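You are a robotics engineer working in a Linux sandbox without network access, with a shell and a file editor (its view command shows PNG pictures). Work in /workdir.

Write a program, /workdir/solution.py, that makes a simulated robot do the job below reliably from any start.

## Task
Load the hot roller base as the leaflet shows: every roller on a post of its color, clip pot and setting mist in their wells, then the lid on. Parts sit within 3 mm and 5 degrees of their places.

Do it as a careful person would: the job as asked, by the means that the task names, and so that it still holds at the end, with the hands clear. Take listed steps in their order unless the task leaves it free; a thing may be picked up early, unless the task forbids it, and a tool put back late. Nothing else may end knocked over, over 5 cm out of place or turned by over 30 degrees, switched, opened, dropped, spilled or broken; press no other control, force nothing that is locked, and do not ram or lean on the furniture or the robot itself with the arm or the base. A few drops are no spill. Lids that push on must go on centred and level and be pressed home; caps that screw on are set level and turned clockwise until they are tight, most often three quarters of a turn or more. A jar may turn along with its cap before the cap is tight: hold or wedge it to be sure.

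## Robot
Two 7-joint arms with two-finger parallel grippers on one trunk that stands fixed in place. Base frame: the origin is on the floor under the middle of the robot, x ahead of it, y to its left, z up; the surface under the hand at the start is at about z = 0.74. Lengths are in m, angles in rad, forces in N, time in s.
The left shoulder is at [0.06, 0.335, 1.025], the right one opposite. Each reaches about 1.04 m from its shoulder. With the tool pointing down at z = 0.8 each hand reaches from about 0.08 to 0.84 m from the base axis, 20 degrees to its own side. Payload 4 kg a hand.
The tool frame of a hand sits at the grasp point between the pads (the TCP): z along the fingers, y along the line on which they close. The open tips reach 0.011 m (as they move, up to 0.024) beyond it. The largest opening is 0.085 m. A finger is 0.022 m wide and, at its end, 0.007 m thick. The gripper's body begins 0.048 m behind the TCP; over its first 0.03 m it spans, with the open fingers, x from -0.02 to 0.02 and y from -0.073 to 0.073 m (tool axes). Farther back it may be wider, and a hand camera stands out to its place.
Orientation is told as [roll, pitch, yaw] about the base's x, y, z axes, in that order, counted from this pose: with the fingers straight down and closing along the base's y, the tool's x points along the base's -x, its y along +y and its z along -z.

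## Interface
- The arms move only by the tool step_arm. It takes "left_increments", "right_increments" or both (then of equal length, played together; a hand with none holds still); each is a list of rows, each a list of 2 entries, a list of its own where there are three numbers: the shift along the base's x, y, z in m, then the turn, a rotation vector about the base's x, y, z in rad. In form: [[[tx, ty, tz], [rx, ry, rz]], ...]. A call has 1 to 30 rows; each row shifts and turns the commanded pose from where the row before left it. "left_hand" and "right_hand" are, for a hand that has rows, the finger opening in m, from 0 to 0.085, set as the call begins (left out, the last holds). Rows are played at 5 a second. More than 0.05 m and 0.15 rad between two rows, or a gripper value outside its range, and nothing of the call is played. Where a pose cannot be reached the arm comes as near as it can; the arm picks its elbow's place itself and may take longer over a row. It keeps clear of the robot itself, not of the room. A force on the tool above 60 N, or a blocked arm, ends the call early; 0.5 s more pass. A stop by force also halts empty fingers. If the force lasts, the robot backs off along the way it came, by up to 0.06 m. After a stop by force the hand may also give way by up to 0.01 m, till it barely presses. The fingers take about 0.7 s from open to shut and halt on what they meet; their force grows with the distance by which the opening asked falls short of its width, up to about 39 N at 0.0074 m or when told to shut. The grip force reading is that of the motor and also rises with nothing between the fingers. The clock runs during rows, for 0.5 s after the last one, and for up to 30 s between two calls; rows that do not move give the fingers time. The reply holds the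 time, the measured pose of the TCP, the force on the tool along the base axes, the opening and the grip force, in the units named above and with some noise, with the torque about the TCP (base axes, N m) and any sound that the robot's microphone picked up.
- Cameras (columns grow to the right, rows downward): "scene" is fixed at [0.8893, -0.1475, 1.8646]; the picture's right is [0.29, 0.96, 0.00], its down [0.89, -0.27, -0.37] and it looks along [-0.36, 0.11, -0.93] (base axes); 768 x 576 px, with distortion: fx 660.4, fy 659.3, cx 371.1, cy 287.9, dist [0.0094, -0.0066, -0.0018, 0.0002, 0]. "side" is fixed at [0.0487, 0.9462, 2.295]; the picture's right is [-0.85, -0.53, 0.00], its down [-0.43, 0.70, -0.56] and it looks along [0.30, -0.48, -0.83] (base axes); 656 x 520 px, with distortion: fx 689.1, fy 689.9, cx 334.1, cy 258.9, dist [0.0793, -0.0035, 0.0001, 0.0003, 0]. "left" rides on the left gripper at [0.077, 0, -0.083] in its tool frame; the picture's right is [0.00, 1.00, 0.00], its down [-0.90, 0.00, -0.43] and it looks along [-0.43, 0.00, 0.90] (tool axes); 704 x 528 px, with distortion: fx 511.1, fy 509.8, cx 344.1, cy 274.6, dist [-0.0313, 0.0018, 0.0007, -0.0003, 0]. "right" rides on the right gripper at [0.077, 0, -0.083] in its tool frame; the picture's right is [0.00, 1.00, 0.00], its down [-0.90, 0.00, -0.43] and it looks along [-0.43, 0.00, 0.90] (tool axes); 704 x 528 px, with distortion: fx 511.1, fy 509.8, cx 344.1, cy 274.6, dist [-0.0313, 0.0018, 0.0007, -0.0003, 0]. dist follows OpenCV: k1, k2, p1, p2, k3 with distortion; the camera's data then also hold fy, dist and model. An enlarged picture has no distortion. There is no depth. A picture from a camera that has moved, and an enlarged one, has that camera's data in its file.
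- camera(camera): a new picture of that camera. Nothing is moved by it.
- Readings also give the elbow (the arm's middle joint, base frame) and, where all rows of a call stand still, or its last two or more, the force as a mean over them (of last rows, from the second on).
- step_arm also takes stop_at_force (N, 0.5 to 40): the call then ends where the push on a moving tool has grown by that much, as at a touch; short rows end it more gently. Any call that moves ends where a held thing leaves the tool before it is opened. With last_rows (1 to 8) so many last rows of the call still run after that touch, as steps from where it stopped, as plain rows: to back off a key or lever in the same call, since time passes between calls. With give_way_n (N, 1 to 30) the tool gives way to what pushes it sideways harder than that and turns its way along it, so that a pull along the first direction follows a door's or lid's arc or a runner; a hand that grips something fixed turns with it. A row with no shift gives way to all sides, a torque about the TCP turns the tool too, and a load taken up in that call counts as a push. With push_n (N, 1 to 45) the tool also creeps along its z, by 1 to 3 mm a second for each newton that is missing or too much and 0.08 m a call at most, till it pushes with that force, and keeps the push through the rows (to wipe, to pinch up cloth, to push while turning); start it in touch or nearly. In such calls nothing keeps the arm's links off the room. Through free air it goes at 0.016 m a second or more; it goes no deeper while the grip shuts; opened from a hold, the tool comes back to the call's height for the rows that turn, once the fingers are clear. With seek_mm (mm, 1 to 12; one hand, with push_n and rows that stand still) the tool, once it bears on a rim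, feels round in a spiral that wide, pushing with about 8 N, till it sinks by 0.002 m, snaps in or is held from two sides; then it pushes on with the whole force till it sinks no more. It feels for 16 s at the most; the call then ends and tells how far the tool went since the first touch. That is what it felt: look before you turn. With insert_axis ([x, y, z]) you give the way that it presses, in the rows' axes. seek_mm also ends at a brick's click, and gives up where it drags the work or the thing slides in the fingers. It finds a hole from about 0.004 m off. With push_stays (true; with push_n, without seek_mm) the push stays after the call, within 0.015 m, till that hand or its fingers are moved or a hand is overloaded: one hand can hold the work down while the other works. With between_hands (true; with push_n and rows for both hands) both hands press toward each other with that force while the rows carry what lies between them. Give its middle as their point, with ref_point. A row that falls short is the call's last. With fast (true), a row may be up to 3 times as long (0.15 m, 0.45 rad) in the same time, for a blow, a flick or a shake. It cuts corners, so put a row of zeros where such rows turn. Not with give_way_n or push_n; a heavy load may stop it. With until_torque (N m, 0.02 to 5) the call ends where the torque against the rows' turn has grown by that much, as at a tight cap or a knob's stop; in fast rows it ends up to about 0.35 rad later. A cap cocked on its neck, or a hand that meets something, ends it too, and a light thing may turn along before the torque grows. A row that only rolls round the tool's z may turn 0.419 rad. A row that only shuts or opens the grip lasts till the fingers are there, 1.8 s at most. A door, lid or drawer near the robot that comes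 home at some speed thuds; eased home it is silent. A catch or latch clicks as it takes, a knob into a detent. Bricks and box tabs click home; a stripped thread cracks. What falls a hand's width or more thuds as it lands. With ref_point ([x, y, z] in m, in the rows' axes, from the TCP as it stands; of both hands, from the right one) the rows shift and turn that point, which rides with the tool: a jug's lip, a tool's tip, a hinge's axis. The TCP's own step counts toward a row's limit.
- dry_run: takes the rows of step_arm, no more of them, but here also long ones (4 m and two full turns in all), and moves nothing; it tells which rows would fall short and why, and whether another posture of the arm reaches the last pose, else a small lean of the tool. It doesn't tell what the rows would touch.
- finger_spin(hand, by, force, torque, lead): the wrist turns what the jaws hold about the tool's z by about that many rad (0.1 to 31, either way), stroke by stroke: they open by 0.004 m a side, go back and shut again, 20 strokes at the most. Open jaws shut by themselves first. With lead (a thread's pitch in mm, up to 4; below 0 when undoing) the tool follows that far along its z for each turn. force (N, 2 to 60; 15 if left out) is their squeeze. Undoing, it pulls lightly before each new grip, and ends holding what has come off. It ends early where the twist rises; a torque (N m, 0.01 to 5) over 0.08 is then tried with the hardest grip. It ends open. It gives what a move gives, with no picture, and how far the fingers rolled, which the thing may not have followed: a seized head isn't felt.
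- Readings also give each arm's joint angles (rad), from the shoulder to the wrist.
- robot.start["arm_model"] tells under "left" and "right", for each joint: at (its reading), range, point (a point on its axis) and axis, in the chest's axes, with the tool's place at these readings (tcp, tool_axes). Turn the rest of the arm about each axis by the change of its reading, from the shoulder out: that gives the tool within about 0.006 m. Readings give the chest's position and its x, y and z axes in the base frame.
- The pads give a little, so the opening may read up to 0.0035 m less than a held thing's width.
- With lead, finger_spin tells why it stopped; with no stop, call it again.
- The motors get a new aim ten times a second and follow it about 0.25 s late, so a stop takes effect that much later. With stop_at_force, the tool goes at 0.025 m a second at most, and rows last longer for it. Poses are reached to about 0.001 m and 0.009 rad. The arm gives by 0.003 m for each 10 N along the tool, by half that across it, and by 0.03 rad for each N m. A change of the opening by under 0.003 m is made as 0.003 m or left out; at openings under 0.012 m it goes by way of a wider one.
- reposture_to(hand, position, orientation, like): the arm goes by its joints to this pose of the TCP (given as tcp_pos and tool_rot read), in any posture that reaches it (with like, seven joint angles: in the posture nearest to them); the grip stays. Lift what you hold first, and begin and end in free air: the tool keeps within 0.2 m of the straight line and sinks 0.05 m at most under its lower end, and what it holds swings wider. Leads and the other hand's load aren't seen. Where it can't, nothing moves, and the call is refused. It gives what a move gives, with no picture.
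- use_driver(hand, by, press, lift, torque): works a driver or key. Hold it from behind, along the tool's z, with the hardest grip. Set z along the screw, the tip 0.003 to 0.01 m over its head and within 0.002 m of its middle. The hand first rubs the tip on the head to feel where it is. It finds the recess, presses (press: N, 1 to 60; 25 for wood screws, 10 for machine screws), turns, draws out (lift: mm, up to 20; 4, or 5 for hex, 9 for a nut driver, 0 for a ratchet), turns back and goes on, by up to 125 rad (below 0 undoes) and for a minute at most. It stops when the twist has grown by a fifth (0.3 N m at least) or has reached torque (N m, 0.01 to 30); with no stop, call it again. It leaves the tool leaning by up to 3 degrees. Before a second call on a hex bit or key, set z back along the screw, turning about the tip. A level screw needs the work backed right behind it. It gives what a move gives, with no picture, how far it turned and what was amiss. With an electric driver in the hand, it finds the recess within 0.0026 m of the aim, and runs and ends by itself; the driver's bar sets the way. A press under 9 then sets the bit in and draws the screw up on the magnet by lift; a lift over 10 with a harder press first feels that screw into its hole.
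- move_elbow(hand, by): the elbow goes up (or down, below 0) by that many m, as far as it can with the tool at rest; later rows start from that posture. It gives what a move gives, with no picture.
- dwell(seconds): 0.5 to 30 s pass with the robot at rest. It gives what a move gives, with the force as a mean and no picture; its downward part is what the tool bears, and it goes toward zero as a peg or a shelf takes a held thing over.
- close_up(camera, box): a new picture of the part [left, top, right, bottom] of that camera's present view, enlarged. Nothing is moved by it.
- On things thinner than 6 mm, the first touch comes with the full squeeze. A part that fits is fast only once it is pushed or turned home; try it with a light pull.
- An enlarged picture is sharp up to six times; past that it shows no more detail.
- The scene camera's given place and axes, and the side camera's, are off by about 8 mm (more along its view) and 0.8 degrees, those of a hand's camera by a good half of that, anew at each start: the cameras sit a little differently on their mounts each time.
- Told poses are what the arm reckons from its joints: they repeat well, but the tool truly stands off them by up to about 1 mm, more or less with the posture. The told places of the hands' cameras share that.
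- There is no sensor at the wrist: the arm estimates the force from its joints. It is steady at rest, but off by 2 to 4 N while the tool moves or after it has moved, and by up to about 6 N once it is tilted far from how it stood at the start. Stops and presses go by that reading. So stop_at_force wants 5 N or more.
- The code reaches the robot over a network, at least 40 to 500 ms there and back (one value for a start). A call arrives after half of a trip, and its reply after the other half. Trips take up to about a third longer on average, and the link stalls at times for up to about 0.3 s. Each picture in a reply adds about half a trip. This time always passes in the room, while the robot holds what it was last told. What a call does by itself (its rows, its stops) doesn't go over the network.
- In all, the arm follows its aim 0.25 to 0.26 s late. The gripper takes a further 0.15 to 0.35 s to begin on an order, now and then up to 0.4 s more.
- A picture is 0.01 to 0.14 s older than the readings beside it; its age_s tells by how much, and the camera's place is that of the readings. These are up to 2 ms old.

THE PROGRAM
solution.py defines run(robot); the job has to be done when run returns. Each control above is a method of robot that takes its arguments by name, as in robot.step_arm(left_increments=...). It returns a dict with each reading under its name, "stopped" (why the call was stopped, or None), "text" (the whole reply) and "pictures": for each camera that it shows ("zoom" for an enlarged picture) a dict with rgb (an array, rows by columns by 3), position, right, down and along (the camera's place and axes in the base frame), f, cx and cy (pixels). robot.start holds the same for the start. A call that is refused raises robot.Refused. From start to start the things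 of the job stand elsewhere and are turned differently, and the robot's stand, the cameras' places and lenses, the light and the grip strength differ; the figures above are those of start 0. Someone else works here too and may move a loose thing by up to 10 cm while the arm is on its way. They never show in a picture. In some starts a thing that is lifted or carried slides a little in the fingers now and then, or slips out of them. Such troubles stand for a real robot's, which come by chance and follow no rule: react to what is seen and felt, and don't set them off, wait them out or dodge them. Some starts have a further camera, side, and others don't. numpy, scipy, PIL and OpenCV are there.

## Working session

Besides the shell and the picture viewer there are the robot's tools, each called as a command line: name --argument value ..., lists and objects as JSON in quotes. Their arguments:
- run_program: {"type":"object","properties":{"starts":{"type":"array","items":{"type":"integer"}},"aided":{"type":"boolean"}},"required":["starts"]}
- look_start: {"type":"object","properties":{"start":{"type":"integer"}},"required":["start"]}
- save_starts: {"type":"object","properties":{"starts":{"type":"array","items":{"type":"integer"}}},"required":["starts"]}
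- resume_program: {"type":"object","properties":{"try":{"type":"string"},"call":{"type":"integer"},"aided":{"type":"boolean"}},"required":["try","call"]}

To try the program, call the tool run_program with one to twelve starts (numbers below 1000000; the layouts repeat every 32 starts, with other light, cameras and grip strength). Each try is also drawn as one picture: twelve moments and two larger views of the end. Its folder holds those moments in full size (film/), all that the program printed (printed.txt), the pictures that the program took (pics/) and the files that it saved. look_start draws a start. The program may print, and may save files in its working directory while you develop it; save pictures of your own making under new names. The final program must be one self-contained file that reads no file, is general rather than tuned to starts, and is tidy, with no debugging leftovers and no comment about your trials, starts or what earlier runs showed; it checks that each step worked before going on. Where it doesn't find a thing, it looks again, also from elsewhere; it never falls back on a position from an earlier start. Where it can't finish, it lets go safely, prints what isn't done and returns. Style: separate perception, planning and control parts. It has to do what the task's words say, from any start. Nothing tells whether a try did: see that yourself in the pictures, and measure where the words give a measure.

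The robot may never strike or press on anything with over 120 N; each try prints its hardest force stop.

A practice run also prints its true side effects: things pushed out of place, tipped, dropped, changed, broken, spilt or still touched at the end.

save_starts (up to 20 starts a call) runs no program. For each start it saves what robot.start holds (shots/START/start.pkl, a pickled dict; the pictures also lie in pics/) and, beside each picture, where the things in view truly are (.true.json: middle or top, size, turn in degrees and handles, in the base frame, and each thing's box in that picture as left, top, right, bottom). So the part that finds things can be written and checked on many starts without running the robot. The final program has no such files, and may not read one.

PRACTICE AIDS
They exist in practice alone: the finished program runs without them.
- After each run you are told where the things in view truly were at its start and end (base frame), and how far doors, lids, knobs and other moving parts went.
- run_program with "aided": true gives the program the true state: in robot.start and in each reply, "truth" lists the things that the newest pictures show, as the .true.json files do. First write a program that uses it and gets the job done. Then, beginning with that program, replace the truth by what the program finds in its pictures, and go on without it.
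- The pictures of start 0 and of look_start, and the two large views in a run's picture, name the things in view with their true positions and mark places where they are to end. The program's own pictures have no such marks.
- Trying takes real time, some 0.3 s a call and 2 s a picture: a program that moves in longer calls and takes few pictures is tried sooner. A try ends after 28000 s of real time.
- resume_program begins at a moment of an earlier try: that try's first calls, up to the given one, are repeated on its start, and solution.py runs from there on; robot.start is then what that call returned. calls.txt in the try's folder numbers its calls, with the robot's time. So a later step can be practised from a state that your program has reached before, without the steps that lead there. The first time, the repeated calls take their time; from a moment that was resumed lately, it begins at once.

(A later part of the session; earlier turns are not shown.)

View /workdir/dev/m1.png

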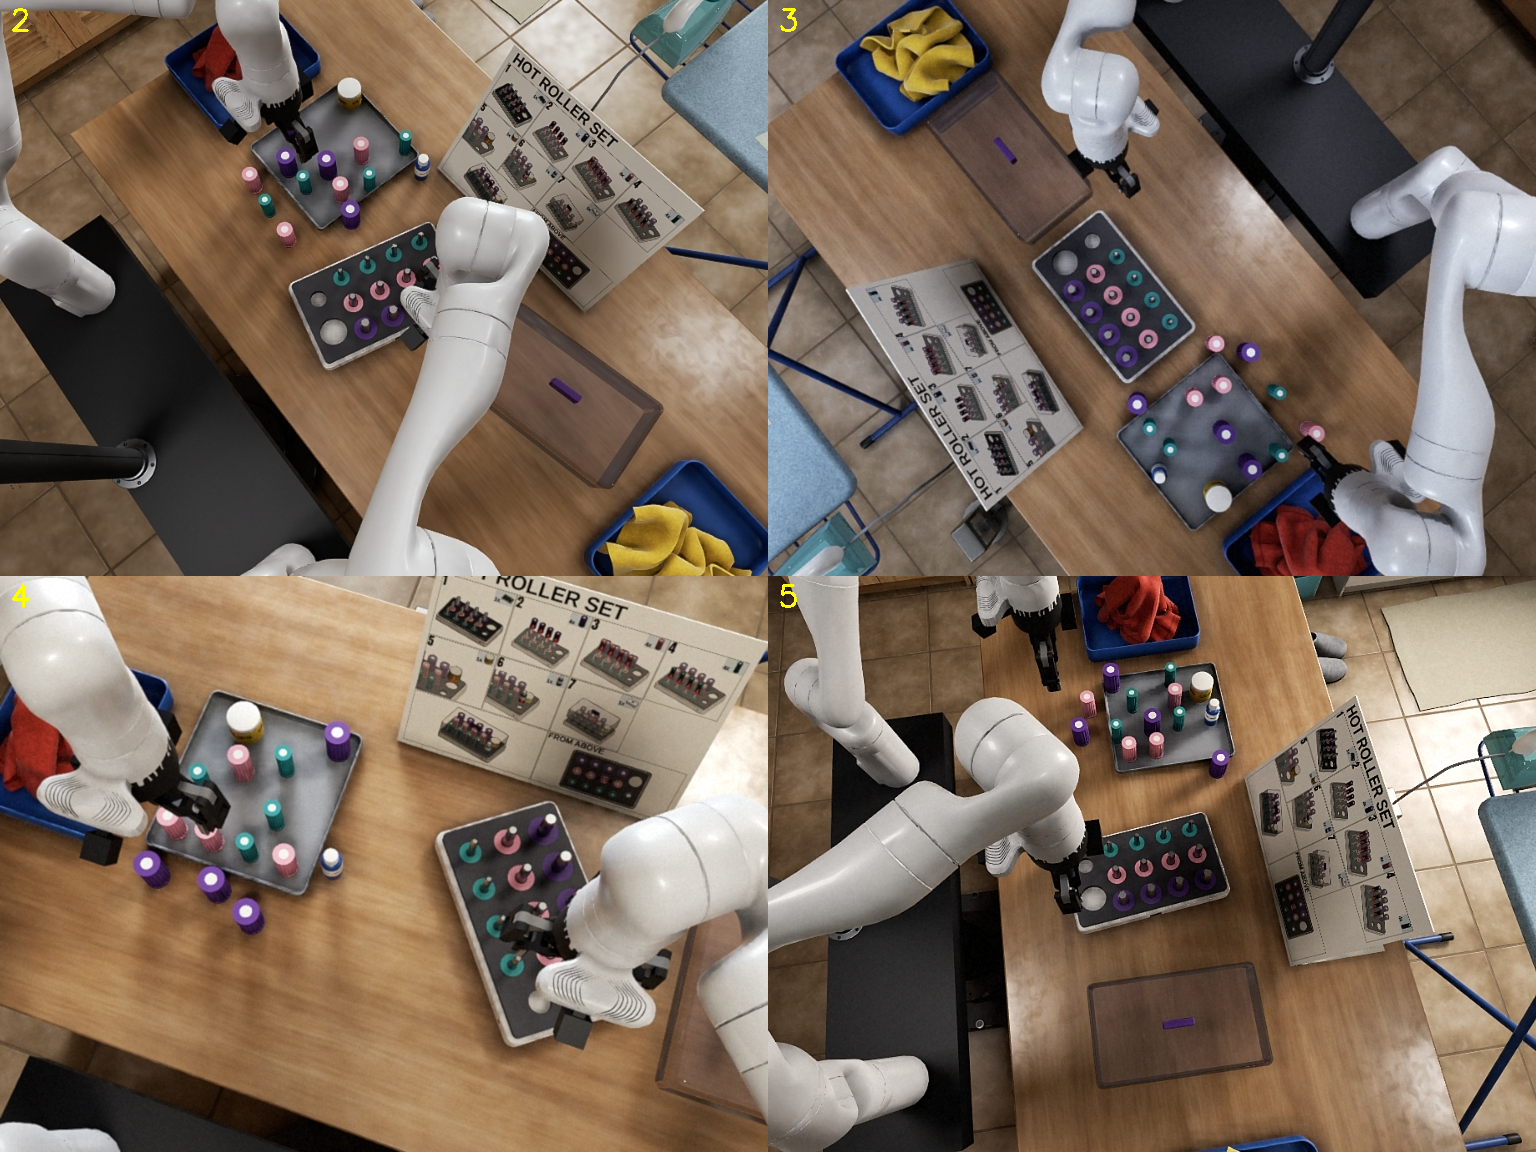

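View /workdir/dev/m2.png

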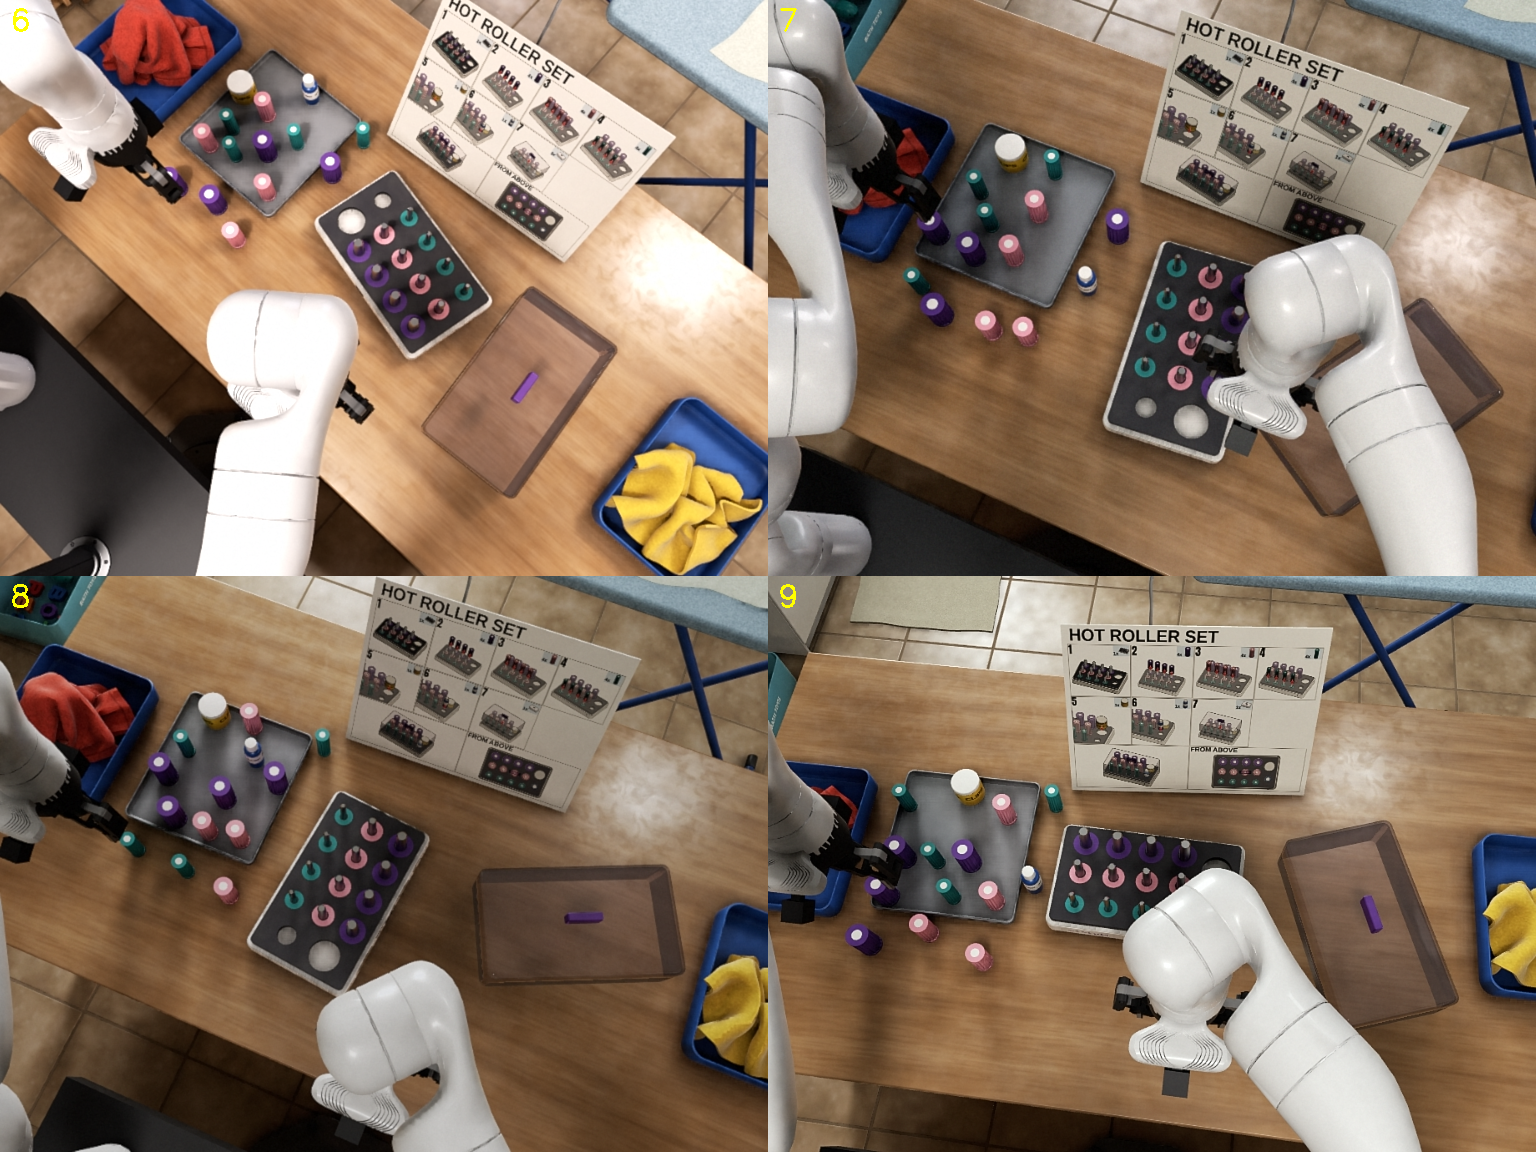

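```bash
cd /workdir; cat > solution.py <<'E'
import numpy as np, cv2
from scipy.spatial.transform import Rotation as Rot
R0=np.diag([-1.,1.,-1.])
def run(robot):
    st=robot.start
    cur={h:(np.array(st[h+'_tcp_pos']),Rot.from_euler('xyz',st[h+'_tool_rot'])) for h in ('left','right')}
    def move(h,p,e,hand=None):
        p0,r0=cur[h]; r1=Rot.from_euler('xyz',e); p=np.array(p)
        d=p-p0; w=(r1*r0.inv()).as_rotvec()
        n=int(max(1,np.ceil(np.linalg.norm(d)/0.04),np.ceil(np.linalg.norm(w)/0.14)))
        kw={h+'_increments':[[list(d/n),list(w/n)]]*n}
        if hand is not None: kw[h+'_hand']=hand
        r=robot.step_arm(**kw); cur[h]=(p,r1)
        print(r['text']); print(list(r['pictures']))
        return r
    # leaflet
    move('right',[0.58,-0.0,1.0],[0,-0.5,0])
    r=robot.camera(camera='right'); print(r.keys(), r['text'])
    for box in ([0,0,704,528],[100,100,400,325],[300,100,600,325],[100,250,400,475],[300,250,600,475]):
        r=robot.close_up(camera='right',box=box); print(r['text'], {k:(v if k!='rgb' else v.shape) for k,v in r['pictures']['zoom'].items()})
    move('right',[0.45,-0.2,0.90],[0,-0.5,0])
    r=robot.camera(camera='right')
    move('right',[0.50,-0.38,0.95],[0,0,0])
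    r=robot.camera(camera='right')
    move('left',[0.36,0.0,0.86],[0,-0.6,0])
    r=robot.camera(camera='left')
    move('left',[0.40,0.3,0.88],[0,-0.6,0])
    r=robot.camera(camera='left')
    move('left',[0.6,0.3,0.92],[0,0,0])
    r=robot.camera(camera='left')
E
```

```text
(no output)
```

run_program --starts '[0]' --aided true

```text
start 0: the program ran to its end; ended at 18 s after 17 calls; force stops 0; side effects: none; picture: runs/003_start0/film.png
truly, at the start (base frame, m): hot roller base middle [0.518, -0.038, 0.787], turned -32.0 degrees; large hot roller middle [0.587, 0.286, 0.775], turned -90.0 degrees; large hot roller middle [0.527, 0.409, 0.775], turned -153.0 degrees; large hot roller middle [0.566, 0.164, 0.771], turned -171.0 degrees; large hot roller middle [0.587, 0.402, 0.775], turned -90.0 degrees; medium hot roller middle [0.647, 0.344, 0.775], turned -90.0 degrees; medium hot roller middle [0.45, 0.213, 0.771], turned 92.0 degrees; medium hot roller middle [0.455, 0.327, 0.771], turned 1.0 degrees; medium hot roller middle [0.587, 0.228, 0.775], turned -90.0 degrees; small hot roller middle [0.57, 0.335, 0.775], turned -34.0 degrees; small hot roller middle [0.647, 0.402, 0.775], turned -90.0 degrees; small hot roller middle [0.435, 0.43, 0.771], turned -164.0 degrees; small hot roller middle [0.683, 0.16, 0.771], turned 33.0 degrees; clip pot middle [0.71, 0.411, 0.768], turned -19.0 degrees; setting mist middle [0.738, 0.208, 0.78], turned 26.0 degrees; roller set lid middle [0.608, -0.381, 0.794], turned -86.0 degrees
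truly, at the end (base frame, m): hot roller base middle [0.518, -0.038, 0.787], turned -32.0 degrees; large hot roller middle [0.587, 0.286, 0.775], turned -90.0 degrees; large hot roller middle [0.527, 0.409, 0.775], turned -153.0 degrees; large hot roller middle [0.566, 0.164, 0.771], turned -171.0 degrees; large hot roller middle [0.587, 0.402, 0.775], turned -90.0 degrees; medium hot roller middle [0.647, 0.344, 0.775], turned -90.0 degrees; medium hot roller middle [0.45, 0.213, 0.771], turned 92.0 degrees; medium hot roller middle [0.455, 0.327, 0.771], turned 1.0 degrees; medium hot roller middle [0.587, 0.228, 0.775], turned -90.0 degrees; small hot roller middle [0.57, 0.335, 0.775], turned -34.0 degrees; small hot roller middle [0.647, 0.402, 0.775], turned -90.0 degrees; small hot roller middle [0.435, 0.43, 0.771], turned -164.0 degrees; small hot roller middle [0.683, 0.16, 0.771], turned 33.0 degrees; clip pot middle [0.71, 0.411, 0.768], turned -19.0 degrees; setting mist middle [0.738, 0.208, 0.78], turned 26.0 degrees; roller set lid middle [0.608, -0.381, 0.794], turned -86.0 degrees
1.0]]
[]
time_s: 9.9
left_tcp_pos: [0.3597, -0.0002, 0.861]
left_tool_rot: [0.0, -0.595, 0.002]
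left_force: [1.5, 0.3, 0.4]
left_ft_torque: [0.04, 0.31, 0.0]
left_finger_gap: 0.0853
left_gripper_force: 0.1
left_joint angles: [1.581, 0.539, 0.515, 2.152, 0.855, 0.384, 1.196]
left_elbow: [0.0639, 0.111, 1.3841]
right_tcp_pos: [0.4997, -0.379, 0.9503]
right_tool_rot: [0.002, 0.0, 0.0]
right_force: [-1.5, 0.5, -1.2]
right_ft_torque: [-0.2, -0.3, -0.04]
right_finger_gap: 0.0853
right_gripper_force: 0.0
right_joint angles: [-0.733, 0.607, -0.99, 1.641, 0.538, 1.19, 2.761]
right_elbow: [0.23, -0.494, 1.3729]
left joints allow a turn about the tool's z of: [2.094, -1.92]
chest position: [0.0001, -0.0002, 1.0249]
chest axes: [[1.0, 0.0, 0.0], [0.0, 1.0, 0.0], [0.0, 0.0, 1.0]]
[]
time_s: 15.5
left_tcp_pos: [0.386, 0.1867, 0.8736]
left_tool_rot: [-0.002, -0.595, 0.003]
left_force: [1.5, 0.9, 1.8]
left_ft_torque: [-0.22, 0.42, -0.04]
left_finger_gap: 0.0853
left_gripper_force: 0.0
left_joint angles: [-0.18, 0.873, -1.503, 2.532, 1.648, 1.384, 0.747]
left_elbow: [0.3709, 0.398, 1.2998]
left hand out of reach, approached as far as the arm can: row 6 (row 6: joint 4 at its end (1 is at the shoulder); short by 0.039 m and 0.0 rad)
right_tcp_pos: [0.4998, -0.3789, 0.9503]
right_tool_rot: [0.002, 0.0, 0.0]
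right_force: [-1.5, 0.5, -1.5]
right_ft_torque: [-0.18, -0.24, -0.02]
right_finger_gap: 0.0853
right_gripper_force: 0.1
right_joint angles: [-0.733, 0.607, -0.99, 1.641, 0.538, 1.19, 2.761]
right_elbow: [0.23, -0.494, 1.3729]
left joints allow a turn about the tool's z of: [2.269, -3.665]
chest position: [0.0001, -0.0002, 1.0249]
chest axes: [[1.0, 0.0001, 0.0], [-0.0001, 1.0, 0.0], [0.0, 0.0, 1.0]]
[]
time_s: 17.7
left_tcp_pos: [0.586, 0.1868, 0.9133]
left_tool_rot: [0.002, 0.016, -0.004]
left_force: [0.2, 1.1, -1.0]
left_ft_torque: [-0.17, -0.15, -0.05]
left_finger_gap: 0.0853
left_gripper_force: 0.1
left_joint angles: [-0.293, 1.175, -1.536, 1.292, 1.168, 1.656, 2.136]
left_elbow: [0.4259, 0.452, 1.1929]
right_tcp_pos: [0.4997, -0.379, 0.9503]
right_tool_rot: [0.002, 0.0, 0.0]
right_force: [-1.3, 0.8, -1.4]
right_ft_torque: [-0.21, -0.23, -0.01]
right_finger_gap: 0.0853
right_gripper_force: 0.1
right_joint angles: [-0.733, 0.607, -0.99, 1.642, 0.538, 1.19, 2.761]
right_elbow: [0.23, -0.494, 1.3729]
left joints allow a turn about the tool's z of: [0.873, -6.283]
chest position: [0.0001, -0.0002, 1.0249]
chest axes: [[1.0, 0.0, 0.0], [0.0, 1.0, 0.0], [0.0, 0.0, 1.0]]
[]
```

```bash
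cd /workdir; ls runs/003_start0 runs/003_start0/pics; cat runs/003_start0/calls.txt; grep -v "^left_\|^right_\|^chest" runs/003_start0/printed.txt | cut -c1-600 | head -60
```

```text
runs/003_start0:
calls.txt
film
film.png
pics
printed.txt
solution.py

runs/003_start0/pics:
000_left.json
000_left.png
000_right.json
000_right.png
000_scene.json
000_scene.png
000_side.json
000_side.png
002_right.json
002_right.png
003_zoom.json
003_zoom.png
004_zoom.json
004_zoom.png
005_zoom.json
005_zoom.png
006_zoom.json
006_zoom.png
007_zoom.json
007_zoom.png
009_right.json
009_right.png
012_right.json
012_right.png
014_left.json
014_left.png
017_left.json
017_left.png
019_left.json
019_left.png
1 1.4 s step_arm
2 1.5 s camera
3 1.6 s close_up
4 1.7 s close_up
5 1.8 s close_up
6 1.9 s close_up
7 2.0 s close_up
8 4.1 s step_arm
9 4.2 s camera
10 7.2 s step_arm
11 7.2 s camera
12 9.9 s step_arm
13 10.0 s camera
14 15.5 s step_arm
15 15.6 s camera
16 17.7 s step_arm
17 17.8 s camera
time_s: 1.4
right joints allow a turn about the tool's z of: [6.283, -1.222]
[]
dict_keys(['stopped', 'text', 'taken', 'truth', 'pictures']) taken
0.97 times; it has an f, cx and cy of its own {'position': array([ 4.7240e-01, -4.0000e-04,  1.0359e+00]), 'right': array([-0.002 ,  1.    , -0.0019]), 'down': array([0.5853, 0.0027, 0.8107]), 'along': array([ 8.107e-01,  5.000e-04, -5.853e-01]), 'f': 494.2, 'cx': 343.6, 'cy': 273.5, 'age_s': 0.036, 'rgb': (525, 704, 3)}
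2.30 times; it has an f, cx and cy of its own {'position': array([ 4.7260e-01, -4.0000e-04,  1.0359e+00]), 'right': array([-0.0016,  1.    , -0.0014]), 'down': array([0.5849, 0.0021, 0.8111]), 'along': array([ 8.111e-01,  5.000e-04, -5.849e-01]), 'f': 1176.3, 'cx': 571.2, 'cy': 407.7, 'age_s': 0.046, 'rgb': (525, 704, 3)}
2.30 times; it has an f, cx and cy of its own {'position': array([ 4.7250e-01, -3.0000e-04,  1.0358e+00]), 'right': array([-0.0016,  1.    , -0.0012]), 'down': array([0.5847, 0.0019, 0.8112]), 'along': array([ 8.112e-01,  6.000e-04, -5.847e-01]), 'f': 1175.4, 'cx': 104.8, 'cy': 407.7, 'age_s': 0.036, 'rgb': (525, 704, 3)}
2.30 times; it has an f, cx and cy of its own {'position': array([ 4.7250e-01, -3.0000e-04,  1.0358e+00]), 'right': array([-0.0018,  1.    , -0.0011]), 'down': array([0.5846, 0.0019, 0.8113]), 'along': array([ 8.113e-01,  8.000e-04, -5.846e-01]), 'f': 1176.8, 'cx': 571.3, 'cy': 57.3, 'age_s': 0.026, 'rgb': (525, 704, 3)}
2.30 times; it has an f, cx and cy of its own {'position': array([ 4.7250e-01, -3.0000e-04,  1.0358e+00]), 'right': array([-0.0019,  1.    , -0.0011]), 'down': array([0.5846, 0.002 , 0.8112]), 'along': array([ 0.8112,  0.0009, -0.5846]), 'f': 1175.0, 'cx': 104.9, 'cy': 57.3, 'age_s': 0.05, 'rgb': (525, 704, 3)}
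time_s: 4.1
right joints allow a turn about the tool's z of: [6.283, -1.571]
[]
time_s: 7.2
right joints allow a turn about the tool's z of: [6.283, -0.873]
[]
time_s: 9.9
left joints allow a turn about the tool's z of: [2.094, -1.92]
[]
time_s: 15.5
left hand out of reach, approached as far as the arm can: row 6 (row 6: joint 4 at its end (1 is at the shoulder); short by 0.039 m and 0.0 rad)
left joints allow a turn about the tool's z of: [2.269, -3.665]
[]
time_s: 17.7
left joints allow a turn about the tool's z of: [0.873, -6.283]
[]
```

```bash
cd /workdir; cat > dev/tile.py <<'E'
import sys,cv2,numpy as np
out=sys.argv[1]; cols=int(sys.argv[2]); fs=sys.argv[3:]
ims=[]
for f in fs:
    im=cv2.imread(f); 
    if im.shape[1]!=704 or im.shape[0]!=528:
        s=min(704/im.shape[1],528/im.shape[0]); im=cv2.resize(im,None,fx=s,fy=s,interpolation=cv2.INTER_AREA if s<1 else cv2.INTER_CUBIC)
        c=np.zeros((528,704,3),np.uint8); c[:im.shape[0],:im.shape[1]]=im[:528,:704]; im=c
    cv2.putText(im,'/'.join(f.split('/')[-3:]).replace('pics/',''),(5,18),0,0.55,(0,255,255),1); ims.append(im)
while len(ims)%cols: ims.append(np.zeros_like(ims[0]))
cv2.imwrite(out,np.vstack([np.hstack(ims[i:i+cols]) for i in range(0,len(ims),cols)]))
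E
P=runs/003_start0/pics; python3 dev/tile.py dev/t.png 2 $P/003_zoom.png $P/004_zoom.png $P/005_zoom.png $P/007_zoom.png;  python3 dev/tile.py dev/t2.png 2 $P/009_right.png $P/012_right.png $P/014_left.png $P/017_left.png $P/019_left.png
```

```text
(no output)
```

View /workdir/dev/t.png

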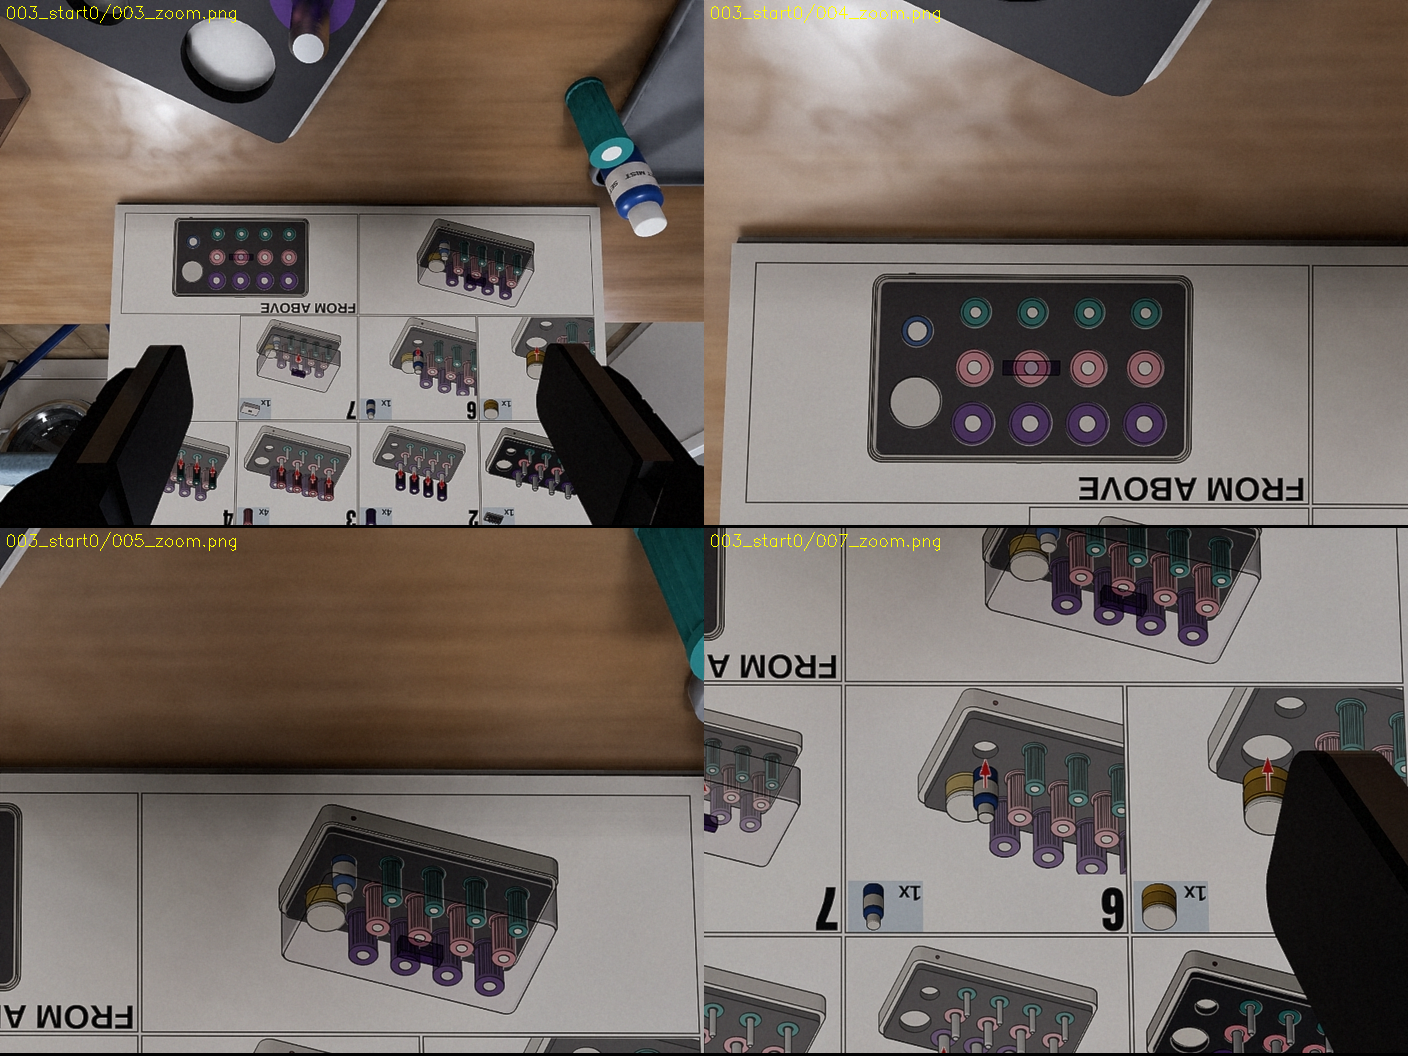

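View /workdir/dev/t2.png

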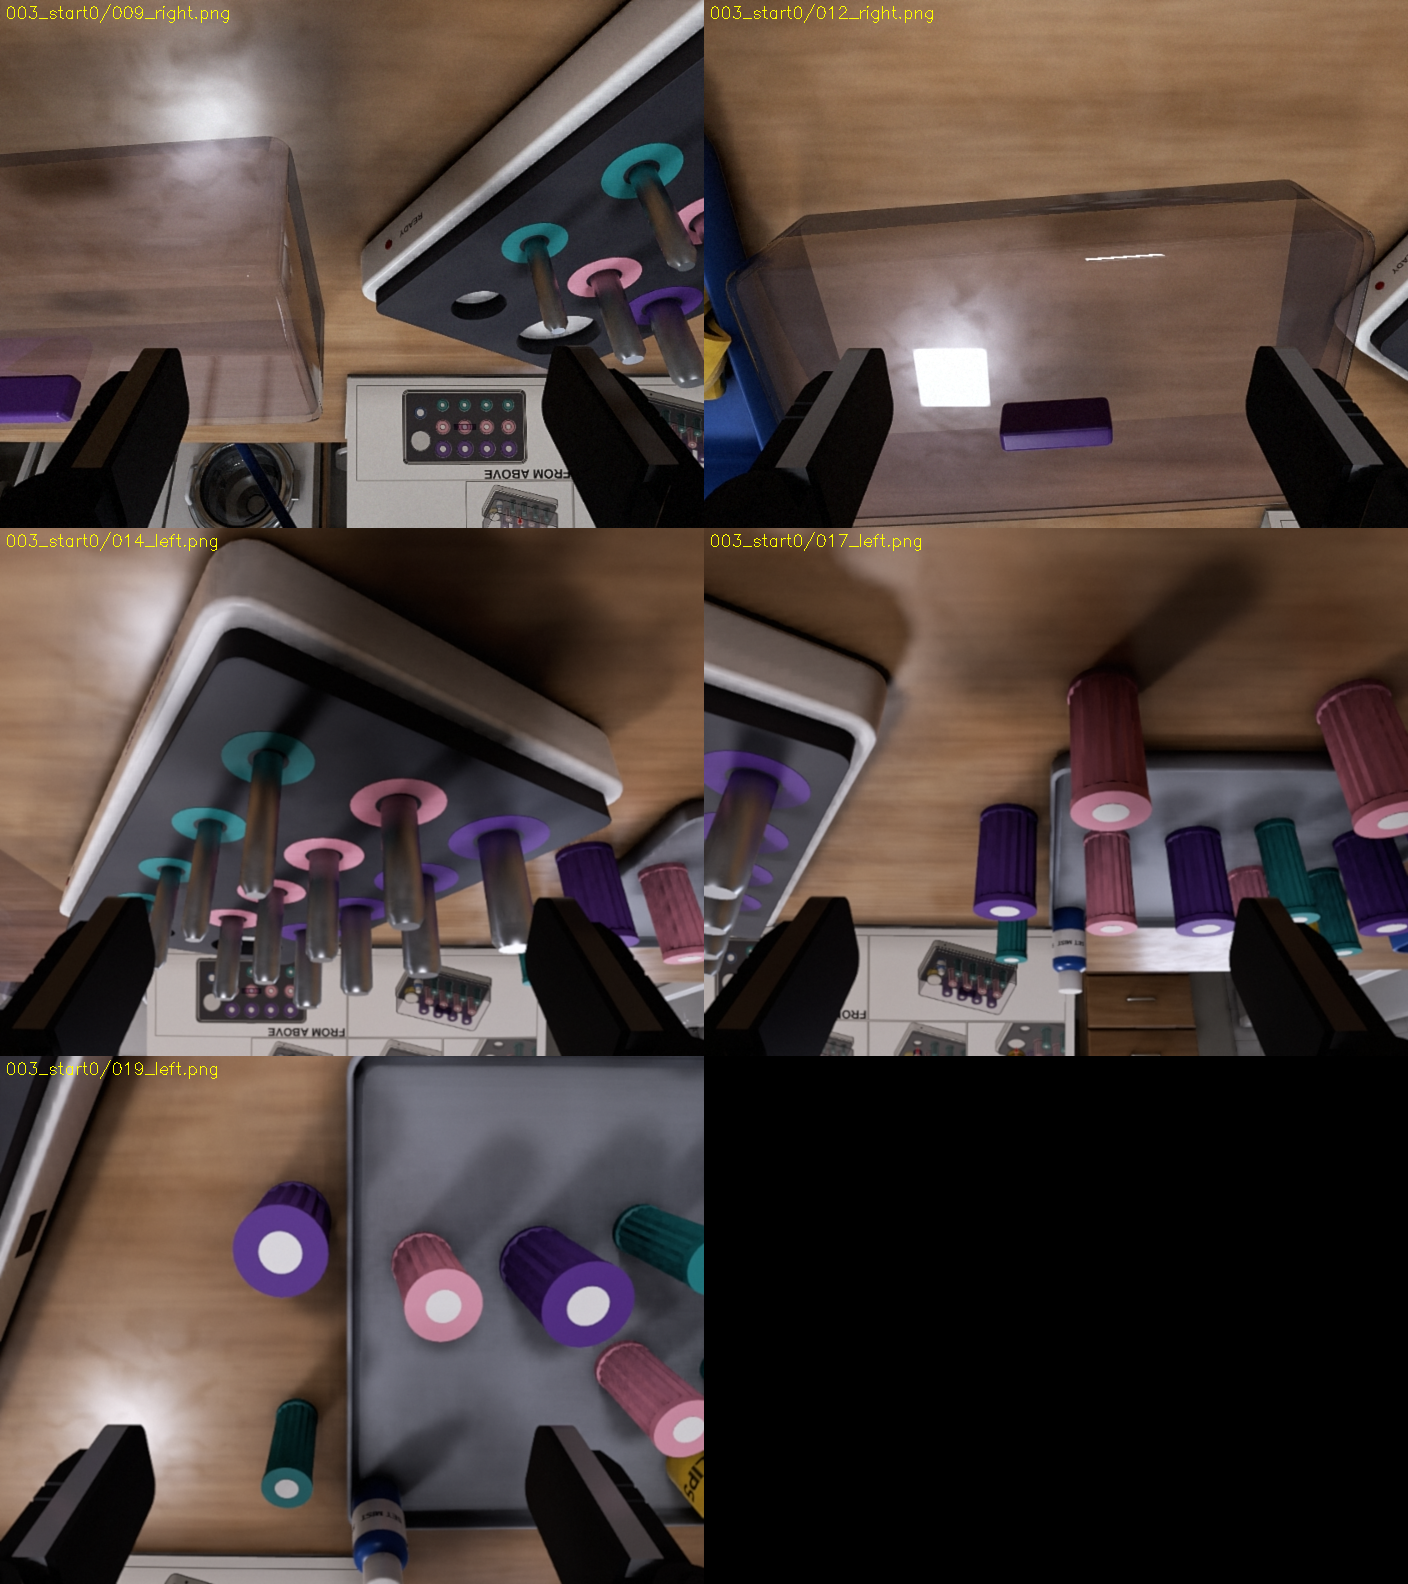

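```bash
cd /workdir; cat > dev/mini.py <<'E'
import numpy as np, cv2, json
from scipy.spatial.transform import Rotation as Rot
R0=np.diag([-1.,1.,-1.])
def frame(h,t):
    ch,sh,ct,st=np.cos(h),np.sin(h),np.cos(t),np.sin(t)
    return np.array([[ch*ct,sh*ct,st],[sh,-ch,0],[ch*st,sh*st,-ct]]).T
class Arm:
    def __init__(s,robot,side):
        s.robot=robot; s.side=side; s.take(robot.start)
        ax=robot.start['arm_model'][side]['axis'][6][2] if 'arm_model' in robot.start else 0
        y=s.R[:,1]; h=np.arctan2(y[0],-y[1])
        if ax:
            h0=h-np.sign(ax)*s.q[6]
            h-=2*np.pi*np.round(h0/(2*np.pi))
        s.h=h
    def take(s,r):
        s.r=r
        s.p=np.array(r[s.side+'_tcp_pos']); s.R=Rot.from_euler('xyz',r[s.side+'_tool_rot']).as_matrix()@R0
        s.q=np.array(r[s.side+'_joint angles']); s.f=np.array(r[s.side+'_force']); s.gap=r[s.side+'_finger_gap']
        s.t=np.arctan2(s.R[2,0],-s.R[2,2])
    def go(s,p,h=None,t=None,hand=None,step=0.04,settle=1,**kw):
        p=np.array(p,float); h=s.h if h is None else h; t=s.t if t is None else t
        n=int(max(1,np.ceil(np.linalg.norm(p-s.p)/step),np.ceil(np.hypot(h-s.h,t-s.t)/0.135)))
        rows=[];Rp=s.R
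        for i in range(1,n+1):
            R=frame(s.h+(h-s.h)*i/n,s.t+(t-s.t)*i/n)
            rows.append([list((p-s.p)/n),list(Rot.from_matrix(R@Rp.T).as_rotvec())]);Rp=R
        rows+=[[[0,0,0],[0,0,0]]]*settle
        for i in range(0,len(rows),30):
            k=dict(kw); k[s.side+'_increments']=rows[i:i+30]
            if hand is not None: k[s.side+'_hand']=hand
            r=s.robot.step_arm(**k); s.take(r)
            if r['stopped']: break
        s.h=h
        extra=[l for l in r['text'].split('\n') if not l.startswith(('left_','right_','chest','time'))and 'allow a turn' not in l]
        print(f"{s.side} t={r['time_s']} goal",p.round(4),round(h,2),round(t,2),'err mm',((s.p-p)*1000).round(1),'rot',Rot.from_matrix(s.R@frame(h,t).T).as_rotvec().round(3),'F',s.f,'gap',s.gap,'gf',r[s.side+'_gripper_force'],'q',s.q.round(2),r['stopped'],extra)
        return r
    def cam_at(s,c,h,t):
        R=frame(h,t); return s.go(np.array(c)-R@np.array([0.077,0,-0.083]),h,t)
    def look(s,target,dist,h,t):
        R=frame(h,t); return s.cam_at(np.array(target)-dist*(R@np.array([-0.43,0,0.903])),h,t)
    def snap(s):
        return s.robot.camera(camera=s.side)
E
cat dev/mini.py > solution.py; cat >> solution.py <<'E'
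def run(robot):
    L=Arm(robot,'left'); Rr=Arm(robot,'right'); d=np.radians
    print(L.h,Rr.h)
    Rr.go([0.40,-0.45,1.05],0,d(25))
    Rr.look([0.6,-0.38,0.8],0.40,0,d(25)); Rr.snap()
    Rr.look([0.6,-0.38,0.8],0.30,d(-60),d(15)); Rr.snap()
    Rr.look([0.6,-0.38,0.8],0.30,d(60),d(0)); Rr.snap()
    Rr.look([0.6,-0.38,0.83],0.20,d(0),d(25)); Rr.snap()
    Rr.go([0.35,-0.5,1.05],0,d(10))
    L.go([0.5,0.25,1.05],0,d(25))
    for tgt in ([0.58,0.3,0.8],[0.518,-0.038,0.8]):
        for dist,h,t in ((0.42,0,25),(0.30,0,25),(0.30,70,25),(0.30,70,0),(0.30,-70,0),(0.30,-70,25),(0.30,-20,45),(0.22,-20,25)):
            L.look(tgt,dist,d(h),d(t)); L.snap()
    # finger profile seen from the right hand
    L.go([0.5,0.05,1.0],d(0),0)
    Rr.go([0.45,-0.25,1.0],d(90),d(25))
    Rr.look([0.5,0.05,1.02],0.30,d(90),d(80)); 
    L.go([0.5,0.05,1.0],d(-90),0)
    for g in (0.085,0.06,0.04,0.025):
        L.go(L.p,hand=g,settle=5); Rr.snap()
    L.go([0.5,0.05,1.0],d(0),0); Rr.snap(); L.snap()
E
```

```text
(no output)
```

run_program --starts '[0]' --aided true

```text
start 0: the program ran to its end; ended at 84 s after 58 calls; force stops 0; side effects: none; picture: runs/004_start0/film.png
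truly, at the start (base frame, m): hot roller base middle [0.518, -0.038, 0.787], turned -32.0 degrees; large hot roller middle [0.587, 0.286, 0.775], turned -90.0 degrees; large hot roller middle [0.527, 0.409, 0.775], turned -153.0 degrees; large hot roller middle [0.566, 0.164, 0.771], turned -171.0 degrees; large hot roller middle [0.587, 0.402, 0.775], turned -90.0 degrees; medium hot roller middle [0.647, 0.344, 0.775], turned -90.0 degrees; medium hot roller middle [0.45, 0.213, 0.771], turned 92.0 degrees; medium hot roller middle [0.455, 0.327, 0.771], turned 1.0 degrees; medium hot roller middle [0.587, 0.228, 0.775], turned -90.0 degrees; small hot roller middle [0.57, 0.335, 0.775], turned -34.0 degrees; small hot roller middle [0.647, 0.402, 0.775], turned -90.0 degrees; small hot roller middle [0.435, 0.43, 0.771], turned -164.0 degrees; small hot roller middle [0.683, 0.16, 0.771], turned 33.0 degrees; clip pot middle [0.71, 0.411, 0.768], turned -19.0 degrees; setting mist middle [0.738, 0.208, 0.78], turned 26.0 degrees; roller set lid middle [0.608, -0.381, 0.794], turned -86.0 degrees
truly, at the end (base frame, m): hot roller base middle [0.518, -0.038, 0.787], turned -32.0 degrees; large hot roller middle [0.587, 0.286, 0.775], turned -90.0 degrees; large hot roller middle [0.527, 0.409, 0.775], turned -153.0 degrees; large hot roller middle [0.566, 0.164, 0.771], turned -171.0 degrees; large hot roller middle [0.587, 0.402, 0.775], turned -90.0 degrees; medium hot roller middle [0.647, 0.344, 0.775], turned -90.0 degrees; medium hot roller middle [0.45, 0.213, 0.771], turned 92.0 degrees; medium hot roller middle [0.455, 0.327, 0.771], turned 1.0 degrees; medium hot roller middle [0.587, 0.228, 0.775], turned -90.0 degrees; small hot roller middle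 [0.57, 0.335, 0.775], turned -34.0 degrees; small hot roller middle [0.647, 0.402, 0.775], turned -90.0 degrees; small hot roller middle [0.435, 0.43, 0.771], turned -164.0 degrees; small hot roller middle [0.683, 0.16, 0.771], turned 33.0 degrees; clip pot middle [0.71, 0.411, 0.768], turned -19.0 degrees; setting mist middle [0.738, 0.208, 0.78], turned 26.0 degrees; roller set lid middle [0.608, -0.381, 0.794], turned -86.0 degrees
 0.73  0.71  1.09 -0.46  1.46 -1.52] None []
left t=57.3 goal [ 0.5358 -0.0869  0.9879] -1.22 0.0 err mm [-0.2  0.9 -0.5] rot [-0.    -0.005  0.   ] F [ 0.5  1.3 -0.3] gap 0.0853 gf 0.1 q [ 0.79  0.85  0.2   0.74 -0.15  1.55  0.57] None []
left t=59.0 goal [ 0.507  -0.0077  0.9923] -1.22 0.44 err mm [-0.9 -0.5  0.1] rot [ 0.002 -0.001 -0.001] F [ 1.7 -0.1  0.4] gap 0.0853 gf 0.0 q [ 0.52  0.42  0.04  1.6  -0.41  0.83  0.97] None []
left t=61.6 goal [ 0.4277 -0.0051  0.9696] -0.35 0.79 err mm [ 0.4  0.1 -0.4] rot [-0.     0.002 -0.002] F [ 2.9  2.3 -0.5] gap 0.0853 gf 0.1 q [ 1.89  0.43  1.17  2.22 -0.41  0.04 -0.14] None []
left t=63.1 goal [ 0.4871 -0.0267  0.9123] -0.35 0.44 err mm [ 0.5  0.1 -0.1] rot [ 0.001 -0.002  0.004] F [2.2 1.4 0.3] gap 0.0853 gf 0.0 q [ 1.31  0.57  0.77  1.81 -0.48  0.52  0.01] None []
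left t=64.9 goal [0.5  0.05 1.  ] 0.0 0 err mm [-0.4 -0.1  0.3] rot [-0.001 -0.005 -0.008] F [ 0.7  0.7 -0.4] gap 0.0853 gf 0.1 q [ 1.03  0.63  0.86  1.3  -0.47  1.41 -0.19] None []
right t=68.1 goal [ 0.45 -0.25  1.  ] 1.57 0.44 err mm [0.5 0.3 0.1] rot [-0.003 -0.002  0.001] F [-0.6  1.1  0.4] gap 0.0853 gf 0.0 q [-0.52  0.32 -0.51  1.77 -0.31  1.12  1.74] None []
right t=70.4 goal [ 0.5    -0.126   1.1038] 1.57 1.4 err mm [0.1 0.4 0.6] rot [-0.001  0.001 -0.004] F [-0.7  1.9 -1.7] gap 0.0853 gf 0.0 q [-0.72  0.72 -0.78  1.76 -1.01  1.21  2.2 ] None []
left t=73.6 goal [0.5  0.05 1.  ] -1.57 0 err mm [-0.2 -0.6  0. ] rot [ 0.005 -0.001  0.002] F [ 1.2  0.2 -0.4] gap 0.0853 gf 0.1 q [ 0.83  0.56  0.46  1.28 -0.24  1.35  1.19] None []
left t=75.3 goal [0.4998 0.0494 1.    ] -1.57 -0.01 err mm [-0.1  0.   0. ] rot [-0.    -0.     0.003] F [ 1.4  0.2 -0.3] gap 0.0853 gf 0.0 q [ 0.83  0.56  0.46  1.28 -0.24  1.35  1.19] None []
left t=77.2 goal [0.4997 0.0494 1.    ] -1.57 -0.0 err mm [0.  0.1 0. ] rot [0.002 0.    0.003] F [ 1.4  0.2 -0.3] gap 0.0605 gf 0.1 q [ 0.83  0.56  0.46  1.28 -0.24  1.35  1.19] None []
left t=79.0 goal [0.4997 0.0495 1.    ] -1.57 -0.01 err mm [ 0.  -0.1  0. ] rot [ 0.    -0.    -0.006] F [1.8 0.3 0.1] gap 0.0405 gf 0.0 q [ 0.83  0.56  0.46  1.28 -0.24  1.35  1.2 ] None []
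left t=80.9 goal [0.4997 0.0494 1.    ] -1.57 -0.01 err mm [0. 0. 0.] rot [0.    0.    0.003] F [1.9 0.  0.5] gap 0.0252 gf 0.0 q [ 0.83  0.56  0.46  1.28 -0.24  1.35  1.19] None []
left t=84.2 goal [0.5  0.05 1.  ] 0.0 0 err mm [0.  1.  0.2] rot [-0.005 -0.005  0.004] F [1.1 0.6 0.6] gap 0.0252 gf 0.1 q [ 1.03  0.63  0.87  1.31 -0.48  1.41 -0.2 ] None []
```

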